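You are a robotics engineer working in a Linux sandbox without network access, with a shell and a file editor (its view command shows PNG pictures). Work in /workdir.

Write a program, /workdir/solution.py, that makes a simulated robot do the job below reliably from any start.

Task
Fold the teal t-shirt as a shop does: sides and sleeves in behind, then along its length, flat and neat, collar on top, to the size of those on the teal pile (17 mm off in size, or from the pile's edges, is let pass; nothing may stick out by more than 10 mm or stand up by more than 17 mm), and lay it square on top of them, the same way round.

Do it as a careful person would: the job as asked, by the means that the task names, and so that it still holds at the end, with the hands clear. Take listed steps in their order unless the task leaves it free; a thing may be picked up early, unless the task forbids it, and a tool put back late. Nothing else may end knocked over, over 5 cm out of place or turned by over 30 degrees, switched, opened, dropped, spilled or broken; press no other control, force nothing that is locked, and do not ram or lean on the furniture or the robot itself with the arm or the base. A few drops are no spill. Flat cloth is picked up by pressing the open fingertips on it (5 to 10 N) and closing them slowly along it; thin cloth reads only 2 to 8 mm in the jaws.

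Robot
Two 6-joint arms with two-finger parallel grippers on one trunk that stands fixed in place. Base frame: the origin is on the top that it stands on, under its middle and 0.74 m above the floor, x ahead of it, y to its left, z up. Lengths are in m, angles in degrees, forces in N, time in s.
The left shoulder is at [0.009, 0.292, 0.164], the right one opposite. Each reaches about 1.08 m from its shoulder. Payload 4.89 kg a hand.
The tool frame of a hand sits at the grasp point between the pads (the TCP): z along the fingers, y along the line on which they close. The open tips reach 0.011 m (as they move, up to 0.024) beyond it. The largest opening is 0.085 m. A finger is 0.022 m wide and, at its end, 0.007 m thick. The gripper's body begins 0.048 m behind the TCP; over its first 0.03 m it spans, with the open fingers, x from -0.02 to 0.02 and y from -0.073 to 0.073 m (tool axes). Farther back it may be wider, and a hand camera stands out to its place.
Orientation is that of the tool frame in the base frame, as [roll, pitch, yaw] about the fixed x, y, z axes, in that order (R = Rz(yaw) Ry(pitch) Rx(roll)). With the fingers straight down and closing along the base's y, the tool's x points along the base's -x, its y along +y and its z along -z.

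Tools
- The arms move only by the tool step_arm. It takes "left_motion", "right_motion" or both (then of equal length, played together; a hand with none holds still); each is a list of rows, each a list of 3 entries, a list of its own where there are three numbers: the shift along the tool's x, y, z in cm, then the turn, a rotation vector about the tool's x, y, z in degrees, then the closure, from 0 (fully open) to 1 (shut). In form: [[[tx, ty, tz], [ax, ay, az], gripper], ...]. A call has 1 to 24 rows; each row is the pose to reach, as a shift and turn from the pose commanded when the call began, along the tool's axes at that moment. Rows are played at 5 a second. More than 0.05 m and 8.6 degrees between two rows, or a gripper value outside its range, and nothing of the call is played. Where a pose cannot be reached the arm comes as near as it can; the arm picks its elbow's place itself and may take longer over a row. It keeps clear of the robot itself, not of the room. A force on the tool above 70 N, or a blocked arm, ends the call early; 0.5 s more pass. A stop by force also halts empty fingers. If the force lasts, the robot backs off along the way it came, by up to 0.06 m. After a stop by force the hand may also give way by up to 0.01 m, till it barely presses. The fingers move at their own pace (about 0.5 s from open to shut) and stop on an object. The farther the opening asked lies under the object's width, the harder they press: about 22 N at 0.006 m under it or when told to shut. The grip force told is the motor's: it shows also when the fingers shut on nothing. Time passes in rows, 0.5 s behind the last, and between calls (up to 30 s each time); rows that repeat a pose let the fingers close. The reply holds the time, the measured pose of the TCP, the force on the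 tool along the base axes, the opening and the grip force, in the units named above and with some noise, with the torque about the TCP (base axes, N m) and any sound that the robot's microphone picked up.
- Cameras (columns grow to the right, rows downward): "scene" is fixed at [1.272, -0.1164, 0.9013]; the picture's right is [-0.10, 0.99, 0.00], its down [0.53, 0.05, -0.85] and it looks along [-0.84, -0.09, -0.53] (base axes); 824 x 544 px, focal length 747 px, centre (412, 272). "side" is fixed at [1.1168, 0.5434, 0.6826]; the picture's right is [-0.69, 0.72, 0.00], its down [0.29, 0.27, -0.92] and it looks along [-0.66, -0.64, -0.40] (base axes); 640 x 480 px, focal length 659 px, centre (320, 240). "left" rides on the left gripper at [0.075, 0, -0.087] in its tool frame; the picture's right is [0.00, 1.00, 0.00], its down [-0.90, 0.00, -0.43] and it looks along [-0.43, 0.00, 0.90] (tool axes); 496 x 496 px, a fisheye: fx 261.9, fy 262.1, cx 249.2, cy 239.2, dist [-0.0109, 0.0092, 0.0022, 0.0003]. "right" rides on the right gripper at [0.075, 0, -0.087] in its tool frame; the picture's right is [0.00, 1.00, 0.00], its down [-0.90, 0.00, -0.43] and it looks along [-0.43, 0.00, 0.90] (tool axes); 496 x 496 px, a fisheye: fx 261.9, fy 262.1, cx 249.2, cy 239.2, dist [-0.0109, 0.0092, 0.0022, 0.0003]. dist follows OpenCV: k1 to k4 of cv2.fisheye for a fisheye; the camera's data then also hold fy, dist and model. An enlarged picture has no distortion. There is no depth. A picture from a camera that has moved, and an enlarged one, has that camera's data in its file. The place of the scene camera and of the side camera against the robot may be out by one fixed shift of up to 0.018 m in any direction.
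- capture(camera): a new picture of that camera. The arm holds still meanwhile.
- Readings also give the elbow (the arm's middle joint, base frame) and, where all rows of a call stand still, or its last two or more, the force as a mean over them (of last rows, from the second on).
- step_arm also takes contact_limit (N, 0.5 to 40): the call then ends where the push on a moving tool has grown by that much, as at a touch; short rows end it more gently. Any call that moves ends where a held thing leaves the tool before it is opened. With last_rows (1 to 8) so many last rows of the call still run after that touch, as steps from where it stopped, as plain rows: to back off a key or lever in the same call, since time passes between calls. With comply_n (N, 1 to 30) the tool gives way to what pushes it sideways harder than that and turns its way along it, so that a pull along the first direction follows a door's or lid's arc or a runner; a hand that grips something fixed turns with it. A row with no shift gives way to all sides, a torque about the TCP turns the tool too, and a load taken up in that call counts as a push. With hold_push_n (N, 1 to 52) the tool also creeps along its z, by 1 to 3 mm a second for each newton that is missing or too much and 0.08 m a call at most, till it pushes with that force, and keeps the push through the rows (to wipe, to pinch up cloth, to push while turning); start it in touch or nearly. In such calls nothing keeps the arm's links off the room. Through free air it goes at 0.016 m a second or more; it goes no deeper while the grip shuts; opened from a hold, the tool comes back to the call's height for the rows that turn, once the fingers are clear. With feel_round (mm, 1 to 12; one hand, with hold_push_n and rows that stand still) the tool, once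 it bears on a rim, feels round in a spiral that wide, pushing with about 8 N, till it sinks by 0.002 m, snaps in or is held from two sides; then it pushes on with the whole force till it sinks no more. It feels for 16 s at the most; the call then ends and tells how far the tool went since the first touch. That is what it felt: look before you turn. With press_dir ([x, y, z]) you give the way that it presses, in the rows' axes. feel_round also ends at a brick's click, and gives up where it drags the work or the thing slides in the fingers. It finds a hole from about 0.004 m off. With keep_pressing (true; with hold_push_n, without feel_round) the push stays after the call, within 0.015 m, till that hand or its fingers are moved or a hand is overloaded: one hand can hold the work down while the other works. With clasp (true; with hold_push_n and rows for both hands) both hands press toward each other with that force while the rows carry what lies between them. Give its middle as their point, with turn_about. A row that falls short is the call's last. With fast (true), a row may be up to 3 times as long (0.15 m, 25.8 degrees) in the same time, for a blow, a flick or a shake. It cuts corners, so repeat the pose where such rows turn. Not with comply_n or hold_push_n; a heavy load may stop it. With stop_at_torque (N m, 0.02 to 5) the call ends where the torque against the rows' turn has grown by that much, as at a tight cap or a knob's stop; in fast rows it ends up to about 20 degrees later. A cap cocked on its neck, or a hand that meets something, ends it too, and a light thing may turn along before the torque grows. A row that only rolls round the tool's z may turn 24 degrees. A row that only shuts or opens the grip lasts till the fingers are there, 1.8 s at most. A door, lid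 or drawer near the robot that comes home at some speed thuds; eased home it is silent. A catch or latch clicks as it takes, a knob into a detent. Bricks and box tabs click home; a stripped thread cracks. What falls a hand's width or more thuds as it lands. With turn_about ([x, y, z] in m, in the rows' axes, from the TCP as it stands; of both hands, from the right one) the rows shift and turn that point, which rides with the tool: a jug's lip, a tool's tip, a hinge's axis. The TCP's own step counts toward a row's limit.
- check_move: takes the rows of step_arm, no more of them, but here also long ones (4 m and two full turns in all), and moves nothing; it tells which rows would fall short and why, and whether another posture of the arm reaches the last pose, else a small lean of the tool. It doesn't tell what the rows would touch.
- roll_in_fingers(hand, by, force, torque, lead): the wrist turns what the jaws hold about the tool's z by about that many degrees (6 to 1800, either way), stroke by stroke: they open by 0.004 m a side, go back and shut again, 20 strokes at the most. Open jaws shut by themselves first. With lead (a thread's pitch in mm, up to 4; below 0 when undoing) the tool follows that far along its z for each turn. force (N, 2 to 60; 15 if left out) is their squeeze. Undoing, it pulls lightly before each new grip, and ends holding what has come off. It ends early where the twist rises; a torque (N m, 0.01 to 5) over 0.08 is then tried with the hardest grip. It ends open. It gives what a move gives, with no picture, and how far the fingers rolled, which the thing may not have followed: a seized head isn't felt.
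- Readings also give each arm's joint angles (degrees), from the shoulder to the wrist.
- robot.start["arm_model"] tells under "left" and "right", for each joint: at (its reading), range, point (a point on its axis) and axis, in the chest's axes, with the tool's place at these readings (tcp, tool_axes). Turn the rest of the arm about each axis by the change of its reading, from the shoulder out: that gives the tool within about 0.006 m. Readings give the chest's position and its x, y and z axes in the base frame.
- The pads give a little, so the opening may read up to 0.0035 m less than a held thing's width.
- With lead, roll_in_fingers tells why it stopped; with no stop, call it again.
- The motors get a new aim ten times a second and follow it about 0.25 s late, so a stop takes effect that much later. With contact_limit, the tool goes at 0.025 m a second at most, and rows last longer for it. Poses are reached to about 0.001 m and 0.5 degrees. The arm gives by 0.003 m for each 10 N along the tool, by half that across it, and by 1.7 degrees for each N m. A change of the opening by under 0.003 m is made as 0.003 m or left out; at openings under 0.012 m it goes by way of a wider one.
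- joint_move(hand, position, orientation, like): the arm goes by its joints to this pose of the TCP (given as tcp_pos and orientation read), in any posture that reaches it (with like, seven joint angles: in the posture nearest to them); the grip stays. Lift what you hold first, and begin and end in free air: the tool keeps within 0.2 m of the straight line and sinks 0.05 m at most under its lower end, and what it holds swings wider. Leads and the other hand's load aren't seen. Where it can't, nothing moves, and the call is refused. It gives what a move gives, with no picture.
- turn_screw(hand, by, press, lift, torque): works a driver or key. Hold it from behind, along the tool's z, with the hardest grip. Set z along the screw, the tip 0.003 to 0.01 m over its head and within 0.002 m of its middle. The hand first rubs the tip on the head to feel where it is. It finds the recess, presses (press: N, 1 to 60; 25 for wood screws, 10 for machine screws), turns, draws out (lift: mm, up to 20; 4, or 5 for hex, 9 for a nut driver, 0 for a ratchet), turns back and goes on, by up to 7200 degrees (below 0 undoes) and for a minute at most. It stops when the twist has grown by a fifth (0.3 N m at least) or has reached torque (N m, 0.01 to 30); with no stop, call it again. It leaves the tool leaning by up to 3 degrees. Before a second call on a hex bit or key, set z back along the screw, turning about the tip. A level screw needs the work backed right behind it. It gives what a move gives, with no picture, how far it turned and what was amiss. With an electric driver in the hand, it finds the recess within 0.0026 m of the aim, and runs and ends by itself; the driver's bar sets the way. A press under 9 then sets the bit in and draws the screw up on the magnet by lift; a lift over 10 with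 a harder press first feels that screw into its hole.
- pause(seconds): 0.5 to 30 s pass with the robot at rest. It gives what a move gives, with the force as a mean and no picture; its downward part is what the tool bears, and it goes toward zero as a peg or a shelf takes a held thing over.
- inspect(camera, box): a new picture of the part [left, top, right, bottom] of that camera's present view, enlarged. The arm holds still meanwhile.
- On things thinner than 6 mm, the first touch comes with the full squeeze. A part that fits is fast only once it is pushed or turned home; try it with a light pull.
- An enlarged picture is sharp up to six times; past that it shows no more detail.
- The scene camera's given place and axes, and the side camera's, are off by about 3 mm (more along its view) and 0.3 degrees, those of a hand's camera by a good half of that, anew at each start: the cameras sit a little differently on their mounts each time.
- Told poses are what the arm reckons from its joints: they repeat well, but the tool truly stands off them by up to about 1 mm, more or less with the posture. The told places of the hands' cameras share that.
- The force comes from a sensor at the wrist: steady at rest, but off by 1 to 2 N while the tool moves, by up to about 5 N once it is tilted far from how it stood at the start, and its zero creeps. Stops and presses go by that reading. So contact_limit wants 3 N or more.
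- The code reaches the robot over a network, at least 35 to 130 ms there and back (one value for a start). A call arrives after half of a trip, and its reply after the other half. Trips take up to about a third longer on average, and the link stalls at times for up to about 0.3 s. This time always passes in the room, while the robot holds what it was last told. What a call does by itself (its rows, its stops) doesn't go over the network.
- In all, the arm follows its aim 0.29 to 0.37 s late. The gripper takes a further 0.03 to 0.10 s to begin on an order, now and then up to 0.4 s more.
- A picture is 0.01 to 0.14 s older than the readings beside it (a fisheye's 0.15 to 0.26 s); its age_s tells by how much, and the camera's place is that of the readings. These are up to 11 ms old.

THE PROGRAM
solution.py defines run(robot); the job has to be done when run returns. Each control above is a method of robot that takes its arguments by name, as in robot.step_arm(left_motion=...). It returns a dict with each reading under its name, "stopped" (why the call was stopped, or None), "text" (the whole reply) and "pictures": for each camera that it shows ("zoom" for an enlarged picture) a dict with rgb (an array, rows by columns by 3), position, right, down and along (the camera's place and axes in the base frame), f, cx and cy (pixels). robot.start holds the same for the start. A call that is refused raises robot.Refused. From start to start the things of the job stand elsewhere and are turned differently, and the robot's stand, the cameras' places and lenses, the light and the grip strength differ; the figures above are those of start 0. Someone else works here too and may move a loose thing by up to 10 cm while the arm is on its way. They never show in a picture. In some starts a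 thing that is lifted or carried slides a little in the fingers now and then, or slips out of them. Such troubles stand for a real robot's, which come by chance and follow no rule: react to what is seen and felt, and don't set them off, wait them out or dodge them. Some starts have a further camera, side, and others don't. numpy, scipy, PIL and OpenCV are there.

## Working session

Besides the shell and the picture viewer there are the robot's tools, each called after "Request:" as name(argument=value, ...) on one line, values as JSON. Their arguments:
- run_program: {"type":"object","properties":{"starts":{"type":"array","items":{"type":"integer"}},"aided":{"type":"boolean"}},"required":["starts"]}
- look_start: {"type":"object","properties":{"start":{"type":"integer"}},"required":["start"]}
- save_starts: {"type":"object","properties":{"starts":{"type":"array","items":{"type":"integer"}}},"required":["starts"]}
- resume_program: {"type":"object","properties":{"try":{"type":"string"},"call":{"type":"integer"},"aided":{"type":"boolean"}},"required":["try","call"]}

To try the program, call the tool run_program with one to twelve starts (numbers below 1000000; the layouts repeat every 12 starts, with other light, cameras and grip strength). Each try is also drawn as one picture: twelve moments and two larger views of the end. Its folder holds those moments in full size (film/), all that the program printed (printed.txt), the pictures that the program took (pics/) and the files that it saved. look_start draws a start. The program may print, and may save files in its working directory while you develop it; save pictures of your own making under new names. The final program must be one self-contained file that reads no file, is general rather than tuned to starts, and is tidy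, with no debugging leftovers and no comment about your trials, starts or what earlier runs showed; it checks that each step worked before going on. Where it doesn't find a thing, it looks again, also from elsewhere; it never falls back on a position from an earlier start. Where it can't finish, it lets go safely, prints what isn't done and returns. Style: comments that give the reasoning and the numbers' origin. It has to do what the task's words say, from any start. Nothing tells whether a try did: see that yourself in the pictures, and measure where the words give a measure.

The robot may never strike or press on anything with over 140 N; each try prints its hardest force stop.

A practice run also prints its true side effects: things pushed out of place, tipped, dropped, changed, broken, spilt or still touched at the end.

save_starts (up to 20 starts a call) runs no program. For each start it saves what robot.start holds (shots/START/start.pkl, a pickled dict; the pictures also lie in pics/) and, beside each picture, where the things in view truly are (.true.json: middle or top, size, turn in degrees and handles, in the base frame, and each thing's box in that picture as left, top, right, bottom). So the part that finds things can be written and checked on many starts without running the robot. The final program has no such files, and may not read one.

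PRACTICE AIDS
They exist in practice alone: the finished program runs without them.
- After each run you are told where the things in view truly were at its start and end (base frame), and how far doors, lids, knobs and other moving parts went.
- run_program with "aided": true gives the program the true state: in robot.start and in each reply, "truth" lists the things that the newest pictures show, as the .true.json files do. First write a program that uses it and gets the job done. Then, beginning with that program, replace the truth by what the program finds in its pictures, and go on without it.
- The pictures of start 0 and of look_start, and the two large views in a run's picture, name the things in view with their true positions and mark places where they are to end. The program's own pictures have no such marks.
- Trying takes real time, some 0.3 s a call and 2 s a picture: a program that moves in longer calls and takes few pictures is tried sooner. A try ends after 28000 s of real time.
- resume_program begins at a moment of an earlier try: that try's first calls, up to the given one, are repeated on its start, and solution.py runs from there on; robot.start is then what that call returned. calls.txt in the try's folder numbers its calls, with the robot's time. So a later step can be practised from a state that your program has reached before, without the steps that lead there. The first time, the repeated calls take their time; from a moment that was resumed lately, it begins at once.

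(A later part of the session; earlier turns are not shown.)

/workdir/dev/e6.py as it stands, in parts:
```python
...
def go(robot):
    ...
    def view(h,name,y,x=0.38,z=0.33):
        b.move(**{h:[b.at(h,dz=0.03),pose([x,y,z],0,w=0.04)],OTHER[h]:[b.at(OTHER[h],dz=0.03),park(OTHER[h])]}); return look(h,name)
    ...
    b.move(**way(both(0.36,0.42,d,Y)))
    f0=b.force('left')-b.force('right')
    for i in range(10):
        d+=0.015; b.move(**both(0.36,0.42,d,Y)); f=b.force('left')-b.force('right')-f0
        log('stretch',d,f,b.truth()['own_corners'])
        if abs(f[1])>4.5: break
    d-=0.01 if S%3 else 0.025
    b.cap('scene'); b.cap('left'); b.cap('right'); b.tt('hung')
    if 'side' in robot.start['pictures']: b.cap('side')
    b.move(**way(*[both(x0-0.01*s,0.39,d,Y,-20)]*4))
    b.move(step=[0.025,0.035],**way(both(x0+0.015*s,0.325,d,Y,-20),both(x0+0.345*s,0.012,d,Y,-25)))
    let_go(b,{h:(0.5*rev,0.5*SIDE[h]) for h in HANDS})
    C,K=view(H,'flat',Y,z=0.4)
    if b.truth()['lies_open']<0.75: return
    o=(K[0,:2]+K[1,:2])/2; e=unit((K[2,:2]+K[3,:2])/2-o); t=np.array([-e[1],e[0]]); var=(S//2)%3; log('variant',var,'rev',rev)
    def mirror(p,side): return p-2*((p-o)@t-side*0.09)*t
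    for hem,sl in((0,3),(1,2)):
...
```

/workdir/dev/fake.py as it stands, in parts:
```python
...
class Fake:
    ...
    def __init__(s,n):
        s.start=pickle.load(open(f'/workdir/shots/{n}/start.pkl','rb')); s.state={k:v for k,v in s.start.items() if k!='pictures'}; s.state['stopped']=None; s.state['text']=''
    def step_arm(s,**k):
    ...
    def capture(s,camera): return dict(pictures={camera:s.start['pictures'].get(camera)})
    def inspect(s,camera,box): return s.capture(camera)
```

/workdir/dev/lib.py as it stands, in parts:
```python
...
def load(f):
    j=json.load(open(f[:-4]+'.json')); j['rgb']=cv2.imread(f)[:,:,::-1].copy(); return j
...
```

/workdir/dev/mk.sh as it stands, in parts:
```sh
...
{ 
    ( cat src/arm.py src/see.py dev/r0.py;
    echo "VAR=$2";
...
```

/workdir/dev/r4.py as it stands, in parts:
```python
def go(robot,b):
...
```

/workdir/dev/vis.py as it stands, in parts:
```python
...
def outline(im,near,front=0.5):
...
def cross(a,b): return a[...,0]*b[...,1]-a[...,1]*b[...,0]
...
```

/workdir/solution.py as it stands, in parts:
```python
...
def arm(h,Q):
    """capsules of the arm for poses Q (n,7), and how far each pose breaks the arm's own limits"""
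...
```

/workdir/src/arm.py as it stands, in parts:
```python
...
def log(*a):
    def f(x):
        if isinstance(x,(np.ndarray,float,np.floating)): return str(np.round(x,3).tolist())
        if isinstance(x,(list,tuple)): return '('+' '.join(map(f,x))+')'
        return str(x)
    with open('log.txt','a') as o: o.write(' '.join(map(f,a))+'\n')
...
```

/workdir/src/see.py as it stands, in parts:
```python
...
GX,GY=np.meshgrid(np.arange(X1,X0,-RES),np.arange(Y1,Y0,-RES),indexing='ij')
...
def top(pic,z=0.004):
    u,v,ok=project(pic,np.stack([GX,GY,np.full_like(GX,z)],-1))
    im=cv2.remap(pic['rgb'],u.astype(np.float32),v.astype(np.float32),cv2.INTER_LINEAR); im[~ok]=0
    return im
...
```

View /workdir/tmp/a.png

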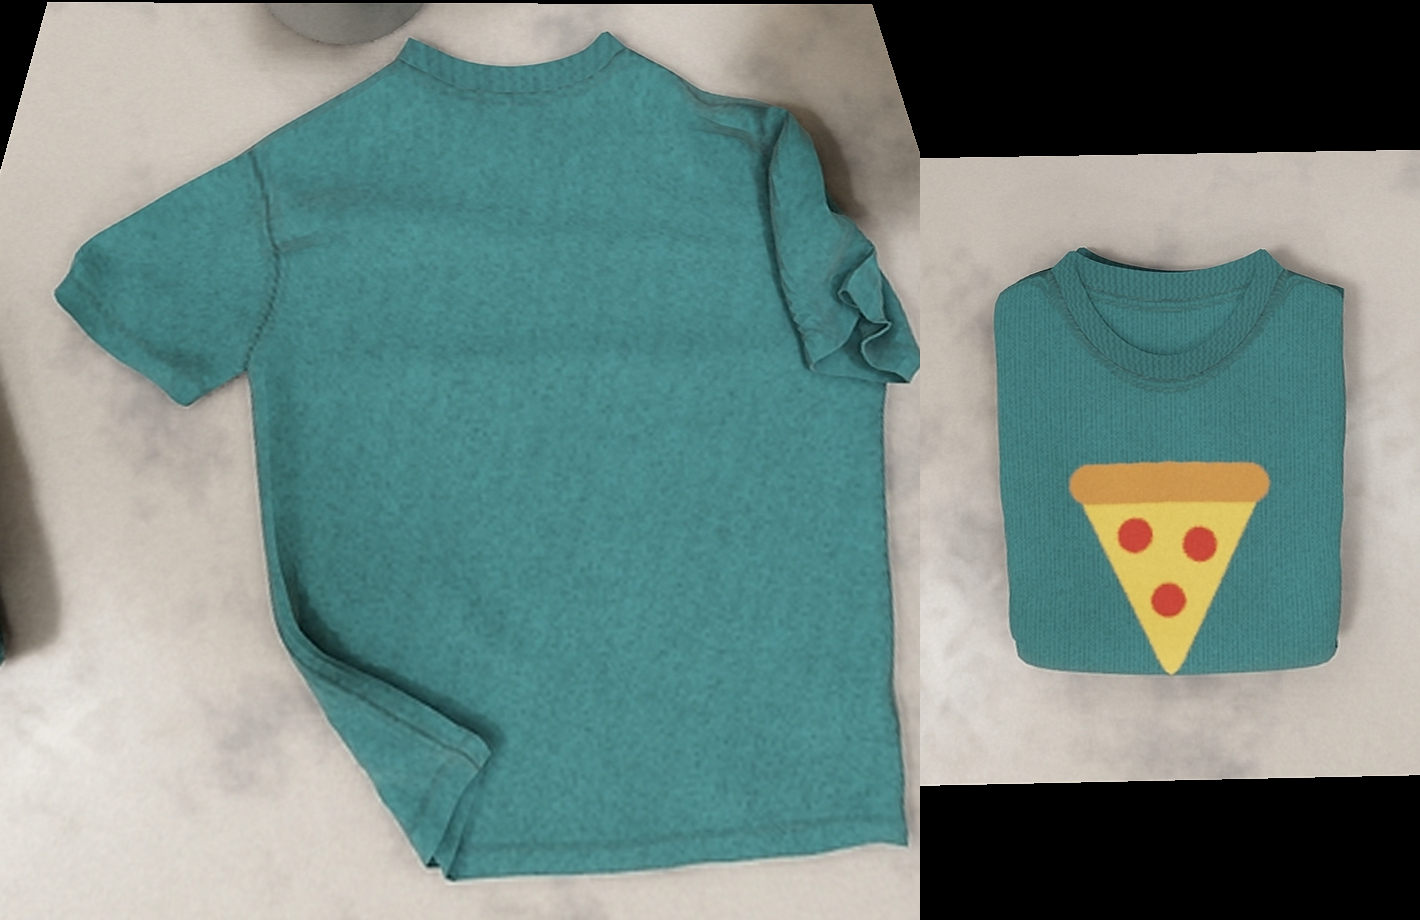

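```bash
cd /workdir; cat > dev/col.py <<'E'
import pickle,numpy as np,cv2,json,glob
exec(open('src/see.py').read())
out=np.full((700,1400,3),255,np.uint8); tiles=[]
for n in range(40):
    S=pickle.load(open(f'shots/{n}/start.pkl','rb'))
    for c in('left','right'):
        pic=S['pictures'][c]; im=top(pic,0.0); ok=im.sum(2)>0
        f=cv2.GaussianBlur(im.astype(np.float32),(0,0),0.7)+1
        work=ok&(GX>0.15)&(GX<0.48)&(np.abs(GY)<0.45)
        ch=np.log(f[...,[0,2]]/f[...,1:2])
        g=work&(np.abs(ch[...,0])<0.4)&(f[...,1]>60)
        if g.sum()<500: print(n,c,'few'); continue
        w=np.median(ch[g],0)
        if c=='left': print(n,np.round(w,2),int(np.median(f[...,1][g])),end=' | ')
        m=ok&(f[...,1]>25)&(GX<0.7)
        p=ch[m][::23]; col=im[m][::23]
        for k,q in enumerate((p,p-w)):
            u=np.clip(400+q[:,0]*250,0,699).astype(int)+700*k; v=np.clip(150-q[:,1]*300,0,699).astype(int); out[v,u]=col
for k in(0,1):
    for a in np.arange(-1.5,1.3,0.5): cv2.line(out,(int(400+a*250)+700*k,0),(int(400+a*250)+700*k,699),(0,0,0),1); cv2.putText(out,'%.1f'%a,(int(400+a*250)+700*k,12),0,0.4,(0,0,0))
for a in np.arange(-1.5,0.6,0.5): cv2.line(out,(0,int(150-a*300)),(1399,int(150-a*300)),(0,0,0),1); cv2.putText(out,'%.1f'%a,(0,int(150-a*300)),0,0.4,(0,0,0))
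cv2.imwrite('tmp/a.png',out[:,:,::-1])
E
python3 dev/col.py
```

```text
0 [ 0.09 -0.15] 126 | 1 [ 0.03 -0.02] 170 | 2 [ 0.11 -0.15] 158 | 3 [ 0.01 -0.01] 201 | 4 [ 0.02 -0.07] 190 | 5 [ 0.04 -0.1 ] 208 | 6 [ 0.06 -0.08] 164 | 7 [-0.01  0.01] 229 | 8 [ 0.05 -0.07] 192 | 9 [-0.03  0.06] 222 | 10 [ 0.08 -0.08] 150 | 11 [ 0.05 -0.06] 183 | 12 [ 0.04 -0.11] 134 | 13 [ 0.01 -0.06] 224 | 14 [ 0.03 -0.04] 195 | 15 [-0.02 -0.02] 187 | 16 [ 0.03 -0.08] 200 | 17 [ 0.07 -0.06] 151 | 18 [-0.01 -0.04] 185 | 19 [ 0.01 -0.03] 180 | 20 [ 0.04 -0.02] 174 | 21 [ 0.02 -0.02] 207 | 22 [ 0.05 -0.07] 185 | 23 [ 0.05 -0.07] 204 | 24 [ 0.02 -0.05] 170 | 25 [-0.05 -0.04] 183 | 26 [-0.   -0.04] 184 | 27 [ 0.01 -0.05] 175 | 28 [ 0.03 -0.05] 172 | 29 [ 0.03 -0.08] 160 | 30 [ 0.04 -0.05] 201 | 31 [ 0.03 -0.04] 213 | 32 [ 0.   -0.03] 209 | 33 [ 0.1  -0.12] 189 | 34 [ 0.03 -0.05] 165 | 35 [ 0.01 -0.04] 221 | 36 [ 0.06 -0.07] 201 | 37 [ 0.03 -0.04] 197 | 38 [-0.02 -0.02] 201 | 39 [ 0.04 -0.03] 207 | 
```

View /workdir/tmp/a.png

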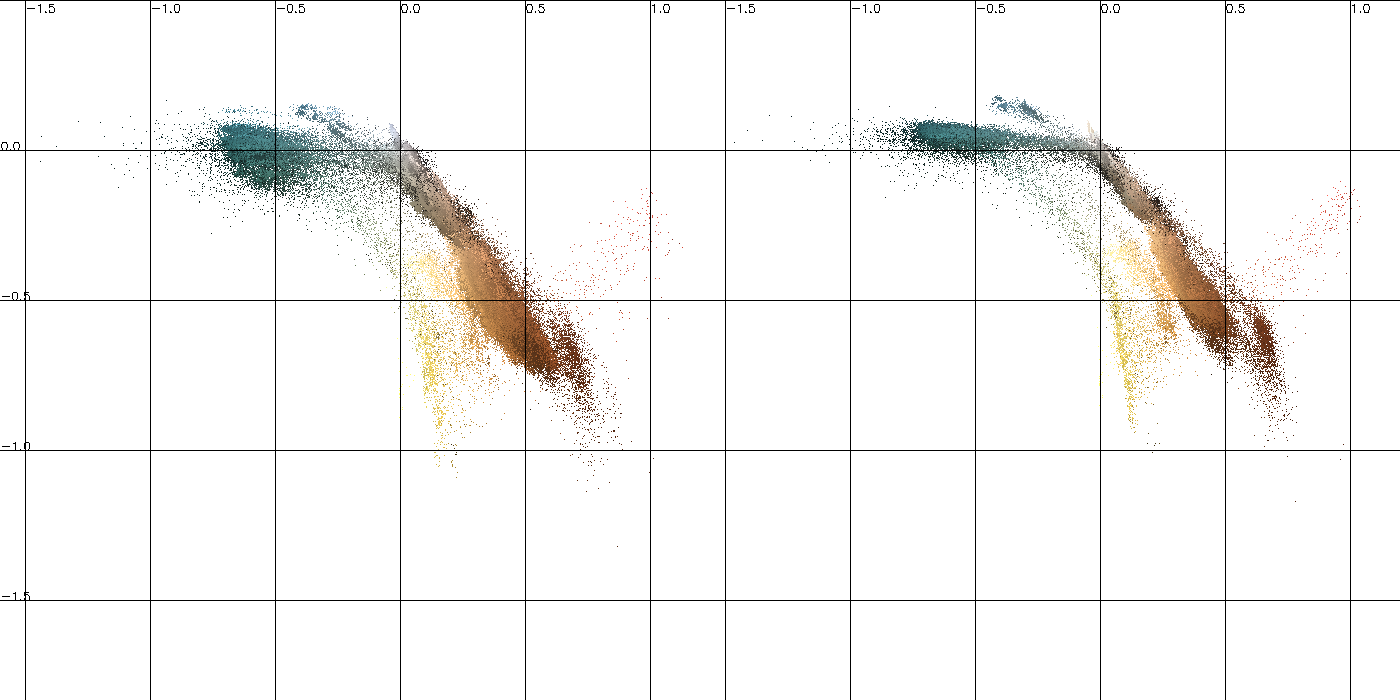

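```bash
cd /workdir; mkdir -p old; cp src/*.py old/; cat > src/arm.py <<'E'
"""Fold the teal t-shirt as a shop does and lay it on the pile.

The shirt is shaken out by laying it down from two corners until it lies flat on its
face; its sides, then its length are folded; the packet is turned the pile's way round,
hung from both hands and laid on the pile. Every step ends with a look from a hand camera.

Places and directions on the top are complex numbers, x + iy in the base frame (m).
"""
import cv2
import numpy as np
from scipy.spatial import cKDTree
from scipy.spatial.transform import Rotation

HANDS = ('left', 'right')
SIDE = {'left': 1, 'right': -1}
OTHER = {'left': 'right', 'right': 'left'}
UP = np.array([0.0, 0.0, 1.0])


class Trouble(Exception):
    """A step did not work; the hands let go and the job goes on from what is then seen."""


def norm(v):
    return np.linalg.norm(v, axis=-1)


def unit(v):
    return v / np.maximum(norm(v), 1e-9)[..., None]


def way(z):
    """The direction of a complex number, as one of length 1."""
    return z / np.maximum(np.abs(z), 1e-9)


def degrees(z):
    return np.degrees(np.angle(z))


def heading(angle):
    return np.exp(1j * np.radians(angle))


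def xy(z):
    return np.stack([np.real(z), np.imag(z)], -1)


# ---------------------------------------------------------------- the arms' geometry

TIP = 0.024          # the shut fingertips end this far beyond the TCP
WIDEST = 0.085       # the largest opening


def pose(place, z, yaw=0.0, lean=0j, opening=0.0):
    """A hand's pose: shut fingertips' x, y, z, yaw, lean in x and y, opening.

    At yaw 0 the jaws close along y and the camera is on the robot's side. The lean points
    where the fingertips point and is as long as the tilt from upright in degrees.
    """
    return np.array([place.real, place.imag, z, yaw, lean.real, lean.imag, opening])


def axes(poses):
    """The tool's axes (as columns) for each pose."""
    c, s = np.cos(np.radians(poses[..., 3])), np.sin(np.radians(poses[..., 3]))
    o = 0 * c
    upright = np.stack([np.stack(row, -1) for row in ((-c, -s, o), (-s, c, o), (o, o, o - 1))], -2)
    tilt = np.radians(np.stack([poses[..., 5], -poses[..., 4], o], -1))
    return Rotation.from_rotvec(tilt.reshape(-1, 3)).as_matrix().reshape(upright.shape) @ upright


def drawn_back(opening):
    """How much shorter open fingers are than shut ones: 0.057 m links give the 0.013 m told."""
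    return 0.057 - np.sqrt(0.057 ** 2 - (max(opening, 0.01) / 2 - 0.005) ** 2)


# The robot stops short of itself but does not say how to get round, and does not guard its
# grippers from each other. So moves are checked on a model of rods, with the link lengths of
# arm_model and radii read off the pictures: base, shoulder, upper arm, elbow, forearm, two
# wrist links, flange, gripper, fingers, camera and the box opposite the camera.
RADII = np.array([.105, .09, .08, .09, .055, .05, .052, .048, .028, .015, .025, .025])
OWN_PAIRS = np.array([(i, j) for i in range(3) for j in range(6, 12)] + [(4, 10), (4, 11)]).T
BASE = 0.06 + 0.42j                                  # the left arm's; the right one is opposite
MAST = np.array([[0.0, 0.0, 0.0], [-0.06, 0.0, 1.0]])


def rod_gap(a, b):
    """The least distance between line segments a and b."""
    def dot(p, q):
        return np.einsum('...k,...k->...', p, q)
    u, v, w = a[..., 1, :] - a[..., 0, :], b[..., 1, :] - b[..., 0, :], a[..., 0, :] - b[..., 0, :]
    uu, uv, vv, uw, vw = dot(u, u) + 1e-9, dot(u, v), dot(v, v) + 1e-9, dot(u, w), dot(v, w)
    s = np.clip((uv * vw - vv * uw) / (uu * vv - uv * uv + 1e-12), 0, 1)
    t = np.clip((uv * s + vw) / vv, 0, 1)
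    s = np.clip((uv * t - uw) / uu, 0, 1)
    return norm(w + s[..., None] * u - t[..., None] * v)


def arm_rods(hand, poses):
    """One arm's rods for each pose (elbow up), and the squared depth to which it breaks limits."""
    mirror = np.array([1, SIDE[hand], 1.0])
    x, y, z = np.moveaxis(axes(poses), -1, 0) * mirror
    tip = poses[:, :3] * mirror
    base = np.array([BASE.real, BASE.imag, 0.164]) + 0 * tip
    flange = tip - 0.266 * z
    radius = norm((flange - base)[:, :2])
    swing = (np.arctan2((flange - base)[:, 1], (flange - base)[:, 0])
             + np.arcsin(np.minimum(1, 0.1335 / radius)))
    out = np.stack([np.cos(swing), np.sin(swing), 0 * swing], -1)
    across = np.cross(UP, out)
    link = np.cross(z, across)
    wrist = flange - 0.1 * unit(link)
    ahead, above = ((wrist - base) * out).sum(-1), (wrist - base)[:, 2]
    reach = np.hypot(ahead, above)
    bend = np.arccos(np.clip((reach ** 2 - 0.425 ** 2 - 0.392 ** 2) / (2 * 0.425 * 0.392), -1, 1))
    rise = np.arctan2(ahead, above) - np.arctan2(0.392 * np.sin(bend), 0.425 + 0.392 * np.cos(bend))
    elbow = base + 0.425 * (out * np.sin(rise)[:, None] + UP * np.cos(rise)[:, None])
    body, jaw = (0.04 + 0.1 * poses[:, 6:]) * y, poses[:, 6:] / 2 * y
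    rods = mirror * np.stack([np.stack(ends, 1) for ends in (
        (base - 0.16 * UP, base + 0.01 * UP),
        (base, base - 0.16 * across),
        (base - 0.138 * across, elbow - 0.138 * across),
        (elbow - 0.02 * across, elbow - 0.15 * across),
        (elbow - 0.007 * across, wrist + 0.127 * across),
        (wrist + 0.13 * across, wrist),
        (wrist - 0.01 * unit(link), flange),
        (flange - 0.02 * z, flange + 0.13 * z),
        (tip - 0.09 * z - body, tip - 0.09 * z + body),
        (tip - 0.03 * z - jaw, tip - 0.03 * z + jaw),
        (tip - 0.115 * z + 0.075 * x, tip - 0.13 * z + 0.03 * x),
        (tip - 0.14 * z - 0.05 * x, tip - 0.14 * z))], 1)
    i, j = OWN_PAIRS
    depth = np.c_[
        RADII[i] + RADII[j] - rod_gap(rods[:, i], rods[:, j]),
        0.145 - rod_gap(rods[:, 0], rods[:, 5]),
        RADII[2:] + 0.02 - rod_gap(rods[:, 2:], MAST),
        -0.15 - rods[:, 2:5, :, 0].min(-1),                        # a wall may stand behind
        rods[:, 4:, :, 0].max(-1) + RADII[4:] - 0.69,              # and one ahead
        (RADII + 0.004 - rods[..., 2].min(-1))[:, [5, 6, 7, 8, 10, 11]],      # the top
        0.18 - radius, reach - 0.79, 0.16 - reach,                 # folded up or stretched out
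        0.2 * (0.4 - norm(link)),                                  # the wrist's dead point
        0.002 * (np.abs(SIDE[hand] * poses[:, 3] - np.degrees(swing)) - 155),
        0.003 * (norm(poses[:, 4:6]) - 62)]
    return rods, (np.maximum(depth, 0) ** 2).sum(1)


def overlap(left, right):
    """The squared depth to which the two arms' rods run into each other."""
    depth = RADII[:, None] + RADII - rod_gap(left[:, :, None], right[:, None])
    return (np.maximum(depth, 0) ** 2).sum((1, 2))


def strain(rows):
    """How deep (m) each row of poses for both hands breaks any limit; 0 where it is clear."""
    (left, a), (right, b) = arm_rods('left', rows['left']), arm_rods('right', rows['right'])
    return np.sqrt(a + b + overlap(left, right))


def relax(rows, hands, freedom):
    """Lean the given hands, in place and smoothly over 5 rows, till the rows are clear.

    The fingertips stay where they are; `freedom` is 0 for a row that must not change.
    Returns the worst strain that is left.
    """
    leans = [(hand, k) for hand in hands for k in (4, 5)]
    index = np.arange(len(freedom))
    spread = np.maximum(0, 1 - np.abs(index[:, None] - index) / 5)
    for _ in range(25):
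        now = strain(rows)
        bad = np.flatnonzero((now > 0.001) & (freedom > 0))
        if not len(bad):
            break
        probe = {hand: np.tile(rows[hand][bad], (len(leans), 1, 1)) for hand in HANDS}
        for n, (hand, k) in enumerate(leans):
            probe[hand][n, :, k] += 0.5
        probed = strain({hand: probe[hand].reshape(-1, 7) for hand in HANDS})
        slope = (probed.reshape(len(leans), -1) - now[bad]).T / 0.5
        step = -unit(slope) * np.minimum(6, (now[bad] + 0.002) / np.maximum(norm(slope), 1e-5))[:, None]
        weight = spread[:, bad] * now[bad] / now[bad].max()
        change = weight @ step / np.maximum(weight.sum(1), 1e-9)[:, None]
        for n, (hand, k) in enumerate(leans):
            rows[hand][:, k] += change[:, n] * spread[:, bad].max(1) * freedom
    return strain(rows)[freedom > 0].max(initial=0)


def grips(hand, place, inward, opening, like=0.0, leeway=20.0):
    """Poses on the top whose jaws close within `leeway` degrees of `inward`, best first.

    The inner finger comes down on `place`. Both fingertips have to touch, so the hand may
    only tilt about the closing line. Best is upright, along `inward`, with a yaw near `like`.
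    """
    off, turn, tilt = (grid.ravel() for grid in np.meshgrid(
        np.linspace(-leeway, leeway, 5), np.arange(-360, 361, 180), np.arange(-48, 49, 6.0)))
    yaw = degrees(inward) - 90 + off + turn
    poses = np.c_[xy(place - opening / 2 * inward * heading(off)),
                  0.011 * np.abs(np.sin(np.radians(tilt))),        # a finger's half width dips
                  yaw, xy(tilt * heading(yaw)), np.full(len(yaw), opening)]
    cost = (off / 20) ** 2 + (tilt / 22) ** 2 + ((yaw - like) / 90) ** 2
    clear = arm_rods(hand, poses)[1] + arm_rods(hand, poses + [0, 0, 0.06, 0, 0, 0, 0])[1] < 1e-6
    best = np.flatnonzero(clear)[np.argsort(cost[clear])][:60]
    return poses[best], cost[best]


# ---------------------------------------------------------------- moving the arms

class Arms:
    """Turns lists of poses into rows of step_arm and keeps track of where the hands are."""

    def __init__(self, robot):
        self.robot = robot
        self.reply = robot.start
        self.pose = {hand: pose(0j, 0, opening=min(WIDEST, self.width(hand))) for hand in HANDS}
        self.aim = {}
        for hand in HANDS:
            self.take_reading(hand)

    def take_reading(self, hand):
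        """Take the measured pose as the commanded one, as the robot does after a stop."""
        tcp = np.array(self.reply[hand + '_tcp_pos'], float)
        tool = Rotation.from_euler('xyz', self.reply[hand + '_orientation'], degrees=True).as_matrix()
        self.aim[hand] = (tcp, tool)
        lean = way(complex(*tool[:2, 2])) * np.degrees(np.arccos(np.clip(-tool[2, 2], -1, 1)))
        upright = Rotation.from_rotvec([-lean.imag, lean.real, 0], degrees=True).apply(tool[:, 0])
        joints = self.reply[hand + '_joint angles']
        wound = SIDE[hand] * (joints[6] - joints[0])       # tells which turn the yaw is in
        yaw = (degrees(-complex(*upright[:2])) - wound + 180) % 360 - 180 + wound
        tip = tcp + TIP * tool[:, 2]
        self.pose[hand] = pose(complex(*tip[:2]), tip[2], yaw, lean, self.pose[hand][6])

    def place(self, hand):
        return complex(*self.pose[hand][:2])

    def height(self, hand):
        return self.pose[hand][2]

    def force(self, hand):
        return np.array(self.reply[hand + '_contact_force'], float)

    def width(self, hand):
        return self.reply[hand + '_gripper_width']

    def moved(self, hand, by=0j, up=0.0, lean=None, opening=None):
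        """The hand's present pose with some changes."""
        new = self.pose[hand] + pose(by, up)
        if lean is not None:
            new[4:6] = xy(lean)
        if opening is not None:
            new[6] = opening
        return new

    def plan(self, ways, step=0.047, exact=0, start=None):
        """Rows through the waypoints, `step` apart (one value, or one for each leg).

        The last `exact` waypoints keep their lean. Returns the rows and their worst strain.
        """
        start = start or self.pose
        ways = {hand: list(np.atleast_2d(points)) for hand, points in ways.items()}
        legs = max(map(len, ways.values()))
        points = {hand: [start[hand]] + ways.get(hand, []) for hand in HANDS}
        points = {hand: p + p[-1:] * (legs + 1 - len(p)) for hand, p in points.items()}
        rows, ends = {hand: [start[hand]] for hand in HANDS}, [0]
        for leg, length in enumerate(np.broadcast_to(step, legs)):
            change = {hand: points[hand][leg + 1] - points[hand][leg] for hand in HANDS}
            count = int(np.ceil(max(0.1, *(max(norm(c[:3]) / length, norm(c[3:6]) / 8.4)
                                           for c in change.values()))))
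            for hand in HANDS:       # the opening changes at once: in steps the jaws would flutter
                rows[hand] += [np.r_[(points[hand][leg] + change[hand] * k / count)[:6],
                                     points[hand][leg + 1][6]] for k in range(1, count + 1)]
            ends.append(ends[-1] + count)
        rows = {hand: np.array(rows[hand]) for hand in HANDS}
        index = np.arange(ends[-1] + 1)
        freedom = np.minimum(1, index / 1.5)
        if exact:
            freedom = np.minimum(freedom, np.clip((ends[-exact] - index) / 1.5, 0, 1))
        return rows, relax(rows, list(ways), freedom)

    def move(self, ways, step=0.047, exact=0, **options):
        """Move the hands through their waypoints; returns whether a contact_limit ended it."""
        rows, worst = self.plan(ways, step, exact)
        if worst > 0.002: log('STRAIN', worst, [rows[h][strain(rows).argmax()] for h in HANDS])  #D
        if worst > 0.02:
            raise Trouble('the arms have no clear way')
        aims = {hand: [(*self.aim[hand], None)] for hand in ways}
        for i in range(1, len(rows['left'])):
            legs = {}
            for hand in ways:
                tcp, tool, _ = aims[hand][-1]
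                new = axes(rows[hand][i])
                legs[hand] = (tcp, tool, rows[hand][i, :3] - TIP * new[:, 2] - tcp,
                              Rotation.from_matrix(tool.T @ new).as_rotvec())
            # Leaning can take a row past the 0.05 m and 8.6 degrees allowed: then split it.
            parts = int(np.ceil(max(0.1, *(max(norm(shift) / 0.0497, np.degrees(norm(turn)) / 8.55)
                                           for _, _, shift, turn in legs.values()))))
            for hand, (tcp, tool, shift, turn) in legs.items():
                aims[hand] += [(tcp + shift * k, tool @ Rotation.from_rotvec(turn * k).as_matrix(),
                                rows[hand][i, 6]) for k in np.arange(1, parts + 1) / parts]
        for first in range(1, len(aims[next(iter(ways))]), 24):
            if self.play({hand: aims[hand][first:first + 24] for hand in ways}, options):
                return True
        for hand in ways:
            self.pose[hand] = rows[hand][-1]
        return False

    def play(self, aims, options):
        """One call of step_arm; returns whether a contact_limit ended it."""
        motions = {}
        for hand, rows in aims.items():
            origin, frame = self.aim[hand]
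            motions[hand + '_motion'] = [
                [(100 * frame.T @ (tcp - origin)).tolist(),
                 Rotation.from_matrix(frame.T @ tool).as_rotvec(degrees=True).tolist(),
                 float(1 - opening / WIDEST)] for tcp, tool, opening in rows]
        try:
            self.reply = self.robot.step_arm(**motions, **options)
        except self.robot.Refused as refusal:
            for hand in aims:
                self.take_reading(hand)
            raise Trouble(f'a move was refused: {refusal}')
        for hand, rows in aims.items():
            self.aim[hand], self.pose[hand][6] = rows[-1][:2], rows[-1][2]
        missed = max(norm(self.aim[hand][0] - self.reply[hand + '_tcp_pos']) for hand in aims)
        stopped = self.reply['stopped']
        log_step(self, aims, missed)  #D
        if stopped or missed > 0.02:
            for hand in aims:
                self.take_reading(hand)
            if not (stopped and 'contact_limit' in options):
                raise Trouble(stopped or 'a hand fell short of its aim')
        return bool(stopped)

    def choose(self, wanted):
        """The best grips (hand: arguments of `grips`) that keep the arms apart, or None."""
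        poses, costs, rods = {}, {}, {}
        for hand in HANDS:
            poses[hand], costs[hand] = (grips(hand, *wanted[hand]) if hand in wanted
                                        else (self.pose[hand][None], np.zeros(1)))
            if not len(costs[hand]):
                return None
            rods[hand] = arm_rods(hand, poses[hand])[0]
        total = costs['left'][:, None] + costs['right']
        order = np.argsort(total.ravel())
        for first in range(0, len(order), 200):
            i, j = np.unravel_index(order[first:first + 200], total.shape)
            clear = np.flatnonzero(overlap(rods['left'][i], rods['right'][j]) < 1e-6)
            if len(clear):
                return {hand: poses[hand][k[clear[0]]] for hand, k in zip(HANDS, (i, j)) if hand in wanted}
        return None

    def pinch(self, chosen, thickness=0.002, hover=0.08):
        """Press the open fingertips on the cloth with 7 N and shut them along it."""
        if chosen is None:
            raise Trouble('the cloth is out of reach')

        def at(hand, z, shut=False):
            grip = chosen[hand].copy()
            if shut:
                grip[6] = 0
            grip[2] += z - drawn_back(grip[6]) * np.cos(np.radians(norm(grip[4:6])))
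            return grip
        self.move({hand: [self.moved(hand, up=max(0, hover - self.height(hand)), opening=grip[6])]
                   + [at(hand, z) for z in (hover, thickness + 0.013, thickness + 0.003, thickness)]
                   for hand, grip in chosen.items()}, exact=3)
        # The arm gives 0.003 m for each 10 N, so the force felt tells how much lower to go.
        level = {hand: thickness + np.clip((self.force(hand)[2] - 7) / 3300, -0.003, 0.02) for hand in chosen}
        self.move({hand: [at(hand, level[hand]), at(hand, level[hand], shut=True)] for hand in chosen}, exact=2)
        log('pinched', [(h, round(self.width(h), 4)) for h in chosen])  #D

    def press(self, hand, where, force):
        """Set the fingertips down at the pose `where` or below, till they bear about `force`."""
        start = where + pose(0j, -drawn_back(where[6]))
        self.move({hand: [self.moved(hand, up=max(0, 0.12 - self.height(hand)), opening=where[6]),
                          start + pose(0j, 0.07), start]}, exact=2)
        unloaded = self.force(hand)[2]
        for _ in range(14):
            load = self.force(hand)[2] - unloaded
            if load > 0.7 * force:
                return
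            self.move({hand: self.moved(hand, up=-0.004 if load < 0.8 else -0.002)}, exact=1)
        raise Trouble('the fingers found nothing to press on')

    def let_go(self, towards):
        """Open a little and slide off the cloth (hand: direction), which smooths the pinch out."""
        self.move({hand: [self.moved(hand, by * toward, up, opening=self.width(hand) + 0.018)
                          for by, up in ((0, 0), (0.03, 0), (0.045, 0.06))]
                   for hand, toward in towards.items()}, step=[0.02, 0.02, 0.035])

    def picture(self, hand, box=None):
        reply = self.robot.capture(camera=hand) if box is None else self.robot.inspect(camera=hand, box=box)
        self.seen = reply.get('truth')  #D
        return next(iter(reply['pictures'].values()))


E
cat > src/see.py <<'E'
# ---------------------------------------------------------------- seeing

CELL = 0.0012        # an enlarged picture of the whole shirt has about this much to a pixel
SPACING = 0.002      # between the points of an outline


def project(picture, places, z):
    """The pixels of places at height z, and whether the picture shows them."""
    offset = np.dstack([np.real(places), np.imag(places), z + 0 * np.real(places)]) - picture['position']
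    x, y, depth = (offset @ np.asarray(picture[axis]) for axis in ('right', 'down', 'along'))
    if picture.get('model') == 'fisheye':
        angle = np.arctan2(np.hypot(x, y), depth)
        bent = angle * np.polyval([*picture['dist'][::-1], 1], angle ** 2)
        scale, shown = bent / np.maximum(np.hypot(x, y), 1e-9), angle < 1.08
    else:
        scale, shown = 1 / np.maximum(depth, 1e-6), depth > 0.01
    u = picture['cx'] + picture['f'] * x * scale
    v = picture['cy'] + picture.get('fy', picture['f']) * y * scale
    rows, columns = picture['rgb'].shape[:2]
    return u, v, shown & (u >= 0) & (u <= columns - 1) & (v >= 0) & (v <= rows - 1)


def area(line):
    """The area inside a closed line, positive where it runs anticlockwise."""
    return np.sum(np.conj(line) * np.roll(line, -1)).imag / 2


def resample(corners):
    """Evenly spaced points along a closed line, anticlockwise."""
    corners = corners if area(corners) > 0 else corners[::-1]
    closed = np.r_[corners, corners[0]]
    run = np.r_[0, np.cumsum(np.abs(np.diff(closed)))]
    return np.interp(np.arange(0, run[-1], SPACING), run, closed)


def tangents(line):
    return way(np.roll(line, -3) - np.roll(line, 3))


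def symmetric(half):
    """The whole outline of a shape from the corners of its left half."""
    return resample(np.r_[half, np.conj(half[::-1])])


def distance_to(polygon, places):
    """How far each place lies outside the polygon (below 0 inside)."""
    contour = xy(polygon).astype(np.float32)
    return -np.array([cv2.pointPolygonTest(contour, (p.real, p.imag), True) for p in np.atleast_1d(places)])


def hull(places):
    return cv2.convexHull(xy(places).astype(np.float32))[:, 0] @ np.array([1, 1j])


class View:
    """Pictures from one place, laid flat on the level z around `centre`, and sorted by colour."""

    def __init__(self, pictures, z, centre, half, cell=CELL):
        self.z, self.cell, self.corner = z, cell, centre + half
        self.eye = np.asarray(pictures[0]['position'])
        self.grid = (self.corner - np.arange(0, 2 * half.real, cell)[:, None]
                     - 1j * np.arange(0, 2 * half.imag, cell))
        self.rgb = np.zeros((*self.grid.shape, 3), np.uint8)
        self.shown = np.zeros(self.grid.shape, bool)
        for picture in pictures:          # the enlarged one comes last and covers the wide one
            u, v, shown = project(picture, self.grid, z)
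            laid = cv2.remap(picture['rgb'], u.astype(np.float32), v.astype(np.float32), cv2.INTER_LINEAR)
            self.rgb[shown] = laid[shown]
            self.shown |= shown
        # Log ratios to green do not depend on brightness; the grey top takes out the colour cast.
        level = cv2.GaussianBlur(self.rgb.astype(np.float32), (0, 0), 0.8) + 2
        red, blue = np.log(level[..., 0] / level[..., 1]), np.log(level[..., 2] / level[..., 1])
        top = (level[..., 1] > 60) & (red > -0.15) & (blue > -0.45) & (self.grid.real < 0.5)
        if top.sum() > 100:
            top &= red - blue <= np.percentile((red - blue)[top], 60)
            red, blue = red - np.median(red[top]), blue - np.median(blue[top])
        # Measured so (red, blue): teal (-0.6, 0.05), the arms' blue caps (-0.3, 0.13), the
        # print's cheese (0.1, -0.7) and crust (0.27, -0.6), floor tiles (0.4, -0.5).
        lit = level[..., 1] > 14
        self.teal = lit & (red + np.minimum(blue, 0) < -0.27) & (red < 0) & (blue < 0.03 - 0.17 * red)
        self.cheese = lit & (blue < -0.25) & (red < -0.3 * blue) & (red >= 0)
        self.crust = lit & (blue < -0.28) & (red < -0.6 * blue) & (red >= -0.3 * blue)
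        self.floor = lit & (red > 0.2) & (red >= -0.6 * blue)
        near_cheese = cv2.distanceTransform((~self.cheese).astype(np.uint8), cv2.DIST_L2, 3) * cell
        self.crust &= near_cheese < 0.03

    def cells(self, places):
        """Column and row of places."""
        return np.round(xy((self.corner - places) / self.cell)[..., ::-1]).astype(np.int32)

    def inside(self, polygon):
        return cv2.fillPoly(np.zeros(self.grid.shape, np.uint8), [self.cells(polygon)], 1) > 0

    def covered_by(self, polygon, height):
        """What an upright block on that polygon hides on this view's level."""
        eye = complex(*self.eye[:2])
        return hull(np.concatenate([eye + (polygon - eye) * (self.eye[2] - self.z) / (self.eye[2] - z)
                                    for z in (0, height)]))

    def outlines(self, mask, least):
        """The outer lines of the patches of more than `least` square metres, largest first."""
        mask = cv2.morphologyEx(mask.astype(np.uint8), cv2.MORPH_CLOSE, np.ones((3, 3)))
        mask = cv2.morphologyEx(mask, cv2.MORPH_OPEN, np.ones((3, 3)))
        found = []
        for contour in cv2.findContours(mask, cv2.RETR_EXTERNAL, cv2.CHAIN_APPROX_NONE)[0]:
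            if cv2.contourArea(contour) * self.cell ** 2 > least:
                line = self.grid[contour[:, 0, 1], contour[:, 0, 0]]
                found.append(resample((np.roll(line, 1) + 2 * line + np.roll(line, -1)) / 4))
        return sorted(found, key=area, reverse=True)

    def cloth(self):
        return self.teal | self.cheese | self.crust

    def print_area(self, outline):
        """How much of the print's cheese shows inside an outline (square metres)."""
        return np.sum(self.cheese & self.inside(outline)) * self.cell ** 2


class Outline:
    """The line round a piece of cloth, to which patterns are fitted."""

    TURN = 0.012     # in matching, an edge that is a radian askew counts as this far off

    def __init__(self, points):
        self.points, self.along = points, tangents(points)
        self.tree = cKDTree(np.c_[xy(points), xy(self.TURN * self.along)])

    def corners(self):
        """(place, direction into the cloth, angle) of each corner, judged over 0.024 m each way."""
        ahead, behind = (np.roll(self.points, k) - self.points for k in (-12, 12))
        angle = degrees(behind / ahead) % 360
        sharpest = np.min([np.roll(angle, k) for k in range(-8, 9)], axis=0)
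        return [(self.points[i], way(ahead[i]) * heading(angle[i] / 2), angle[i])
                for i in np.flatnonzero((angle < 145) & (angle <= sharpest))]

    def fit(self, points, along, origin, turn, gates=(0.03, 0.02, 0.012, 0.008, 0.008)):
        """Shift and turn a pattern (origin + turn * points) onto the line, by nearest points.

        Returns origin, turn and how far each of the pattern's points is left from the line.
        """
        for gate in (*gates, None):
            placed = origin + turn * points
            off, nearest = self.tree.query(np.c_[xy(placed), xy(self.TURN * turn * along)])
            if gate is None:
                return origin, turn, off
            normal, middle = 1j * self.along[nearest], placed.mean()
            weight = 1 / (1 + (off / gate) ** 4)
            system = np.c_[xy(normal), (10j * (placed - middle) / normal).real]
            target = ((self.points[nearest] - placed) / normal).real
            x, y, spin = np.linalg.solve((system.T * weight) @ system + np.eye(3), (system.T * weight) @ target)
            origin = middle + (origin - middle) * np.exp(10j * spin) + complex(x, y)
            turn = turn * np.exp(10j * spin)

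    def outermost(self, place, outward, within):
        """The point near `place` that reaches farthest along `outward`, or None."""
        near = self.points[np.abs(self.points - place) < within]
        return near[np.argmax((near / outward).real)] if len(near) else None


def agreement(off):
    """1 for a pattern that lies on the line, falling to 0 as it is left more than 0.008 m off."""
    return np.mean(1 / (1 + (off / 0.008) ** 4))


# The flat shirt, measured from above. The real part runs from the hem's middle to the collar.
HEM, ARMPIT, CUFF, SLEEVE, NECK = 0.158j, 0.252 + 0.158j, 0.236 + 0.192j, 0.30 + 0.24j, 0.415 + 0.05j
SHIRT = symmetric(np.array([HEM, ARMPIT, CUFF, SLEEVE, 0.367 + 0.132j, 0.403 + 0.057j, NECK,
                            0.404 + 0.03j, 0.40 + 0.005j]))
SHIRT_ALONG = tangents(SHIRT)


def around(corner, reach=0.11):
    """The pattern's points and tangents within `reach` of a corner along its edge."""
    index = (np.argmin(np.abs(SHIRT - corner)) + np.arange(-int(reach / SPACING), int(reach / SPACING) + 1))
    return SHIRT[index % len(SHIRT)], SHIRT_ALONG[index % len(SHIRT)]


class Corner:
    """A corner of the pattern as found on an outline, near where (origin, turn) expects it.

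    The cloth shears by several degrees without a wrinkle, so each corner is fitted by itself.
    `score` tells how much of the edge on both sides of it has the pattern's shape.
    """

    def __init__(self, outline, corner, origin, turn, within):
        points, along = around(corner)
        middle = len(points) // 2
        inward = way(way(points[middle + 15] - corner) + way(points[middle - 15] - corner))
        self.score, self.place, self.inward = 0.0, None, turn * inward
        for place, bisector, _ in outline.corners():
            if abs(place - origin - turn * corner) > within:
                continue
            for guess in (turn, bisector / inward):
                at, turned, off = outline.fit(points, along, place - guess * corner, guess, (0.015, 0.01, 0.008))
                tip = outline.outermost(at + turned * corner, -turned * inward, 0.02)
                if tip is not None and abs(degrees(turned / turn)) < 35 and agreement(off) > self.score:
                    self.score, self.place, self.inward = agreement(off), tip, turned * inward


def fit_shirt(outline):
    """Origin, turn and agreement of the whole pattern where it suits the outline best."""
    centre, fits = outline.points.mean(), []
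    for turn in heading(np.arange(0, 360, 20)):
        origin, turn, off = outline.fit(SHIRT[::4], SHIRT_ALONG[::4], centre - turn * SHIRT.mean(), turn,
                                        (0.06, 0.04, 0.03, 0.02, 0.015, 0.015))
        fits.append((origin, turn, agreement(off / 2)))
    return max(fits, key=lambda fit: fit[2])


# A shirt of the pile seen from above, about its middle; the real part points to its collar.
PILE_HALF = 0.1145 + 0.0945j
PILE_BOX = np.array([PILE_HALF, -np.conj(PILE_HALF), -PILE_HALF, np.conj(PILE_HALF)])
PIZZA = symmetric(np.array([-0.108 + 0.002j, -0.021 + 0.043j, -0.018 + 0.048j, -0.012 + 0.05j,
                            -0.005 + 0.048j, -0.002 + 0.042j]))
PIZZA_ALONG = tangents(PIZZA)


def find_piles(view):
    """(middle, direction of the collar) of each whole print with a folded shirt's worth of teal round it."""
    found, cloth = [], view.cloth()
    for line in view.outlines(view.cheese | view.crust, 0.003):
        patch = view.inside(line)
        if area(line) > 0.01 or min(np.sum(patch & view.crust), np.sum(patch & view.cheese)) < 10:
            continue
        turn = way(view.grid[patch & view.crust].mean() - view.grid[patch & view.cheese].mean())
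        middle, turn, off = Outline(line).fit(PIZZA, PIZZA_ALONG, line.mean() - turn * PIZZA.mean(), turn)
        round_it = view.inside(middle + turn * PILE_BOX * 0.85) & view.shown & ~patch
        if agreement(off * 1.5) > 0.8 and cloth[round_it].mean() > 0.85:
            found.append((middle, turn))
    return found


def front_edge(view, y):
    """The x at which the top ends ahead of the robot around y, or None where no floor shows."""
    strip = view.shown & (np.abs(view.grid.imag - y) < 0.15)
    share = (view.floor & strip).sum(1) / np.maximum(strip.sum(1), 20)
    x = view.grid[:, 0].real
    beyond = x[(share > 0.5) & (x > 0.4)]
    return beyond.min() if len(beyond) * view.cell > 0.02 else None


E
cat > dev/t2.py <<'E'
import pickle,json,glob,time
exec(open('src/arm.py').read()); exec(open('src/see.py').read())
for n in range(40):
    S=pickle.load(open(f'shots/{n}/start.pkl','rb')); out=[]
    T=[t for f in glob.glob(f'shots/{n}/**/*.true.json',recursive=True) for t in json.load(open(f))['things'] if 'folded' in t['name'] and t['centre'][2]>0.02][0]
    for c in HANDS:
        v=View([S['pictures'][c]],0.04,0.35+0j,0.35+0.85j,0.002)
        for m,r in find_piles(v):
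            d=(m-complex(*T['centre'][:2]))/heading(T['yaw']+90); out.append((c,round(d.real*1e3),round(d.imag*1e3),round(degrees(r/heading(T['yaw']+90)),1)))
        v=View([S['pictures'][c]],0.0,0.35+0j,0.35+0.85j,0.002); e=front_edge(v,0); out.append(e and round(float(e),3))
    print(n,[tuple(map(str,o)) if isinstance(o,tuple) else o for o in out])
E
python3 dev/t2.py | tr -d "'"
```

```text
0 [(left, -2, -1, 0.6), 0.56, (right, -4, 3, -0.1), 0.562]
1 [(left, 2, -1, 1.3), 0.556, (right, -2, 2, 0.4), 0.558]
2 [(left, 1, -1, 2.0), 0.56, (right, -2, 4, 1.1), 0.56]
3 [(left, 1, -1, 1.0), 0.56, (right, 1, 2, 0.2), 0.562]
4 [None, None]
5 [0.51, (right, -2, 0, 0.0), 0.516]
6 [0.506, (right, 0, 3, 0.8), 0.51]
7 [(left, 3, -1, 0.6), None, None]
8 [0.562, (right, 4, 5, 0.9), 0.554]
9 [None, None]
10 [0.562, (right, -3, 2, 0.0), 0.56]
11 [0.558, (right, 2, 0, -0.3), 0.562]
12 [0.562, (right, 2, 6, -0.1), 0.556]
13 [(left, 1, 1, 1.0), 0.558, 0.562]
14 [0.562, (right, -2, 4, 0.8), 0.56]
15 [(left, 0, -3, 1.1), 0.56, (right, 2, 4, 0.4), 0.556]
16 [(left, 1, -1, 1.4), None, None]
17 [0.51, (right, 2, 0, 0.3), 0.51]
18 [0.512, 0.512]
19 [(left, 2, -2, 1.1), None, None]
20 [0.56, (right, 0, 3, 0.3), 0.558]
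21 [None, None]
22 [(left, -8, -5, 0.6), 0.562, (right, 1, 2, -0.1), 0.558]
23 [0.558, (right, 0, 3, -0.0), 0.558]
24 [0.56, 0.562]
25 [0.56, (right, 2, 5, 0.5), 0.558]
26 [0.56, 0.562]
27 [(left, 0, -1, 1.2), 0.56, (right, 2, 0, 0.4), 0.556]
28 [None, None]
29 [(left, 2, -3, 0.9), 0.51, (right, 1, -1, 0.1), 0.51]Traceback (most recent call last):
  File "/workdir/dev/t2.py", line 5, in <module>
    T=[t for f in glob.glob(f'shots/{n}/**/*.true.json',recursive=True) for t in json.load(open(f))['things'] if 'folded' in t['name'] and t['centre'][2]>0.02][0]
      ~~~~~~~~~~~~~~~~~~~~~~~~~~~~~~~~~~~~~~~~~~~~~~~~~~~~~~~~~~~~~~~~~~~~~~~~~~~~~~~~~~~~~~~~~~~~~~~~~~~~~~~~~~~~~~~~~~~~~~~~~~~~~~~~~~~~~~~~~~~~~~~~~~~~~~~~~^^^
IndexError: list index out of range
```

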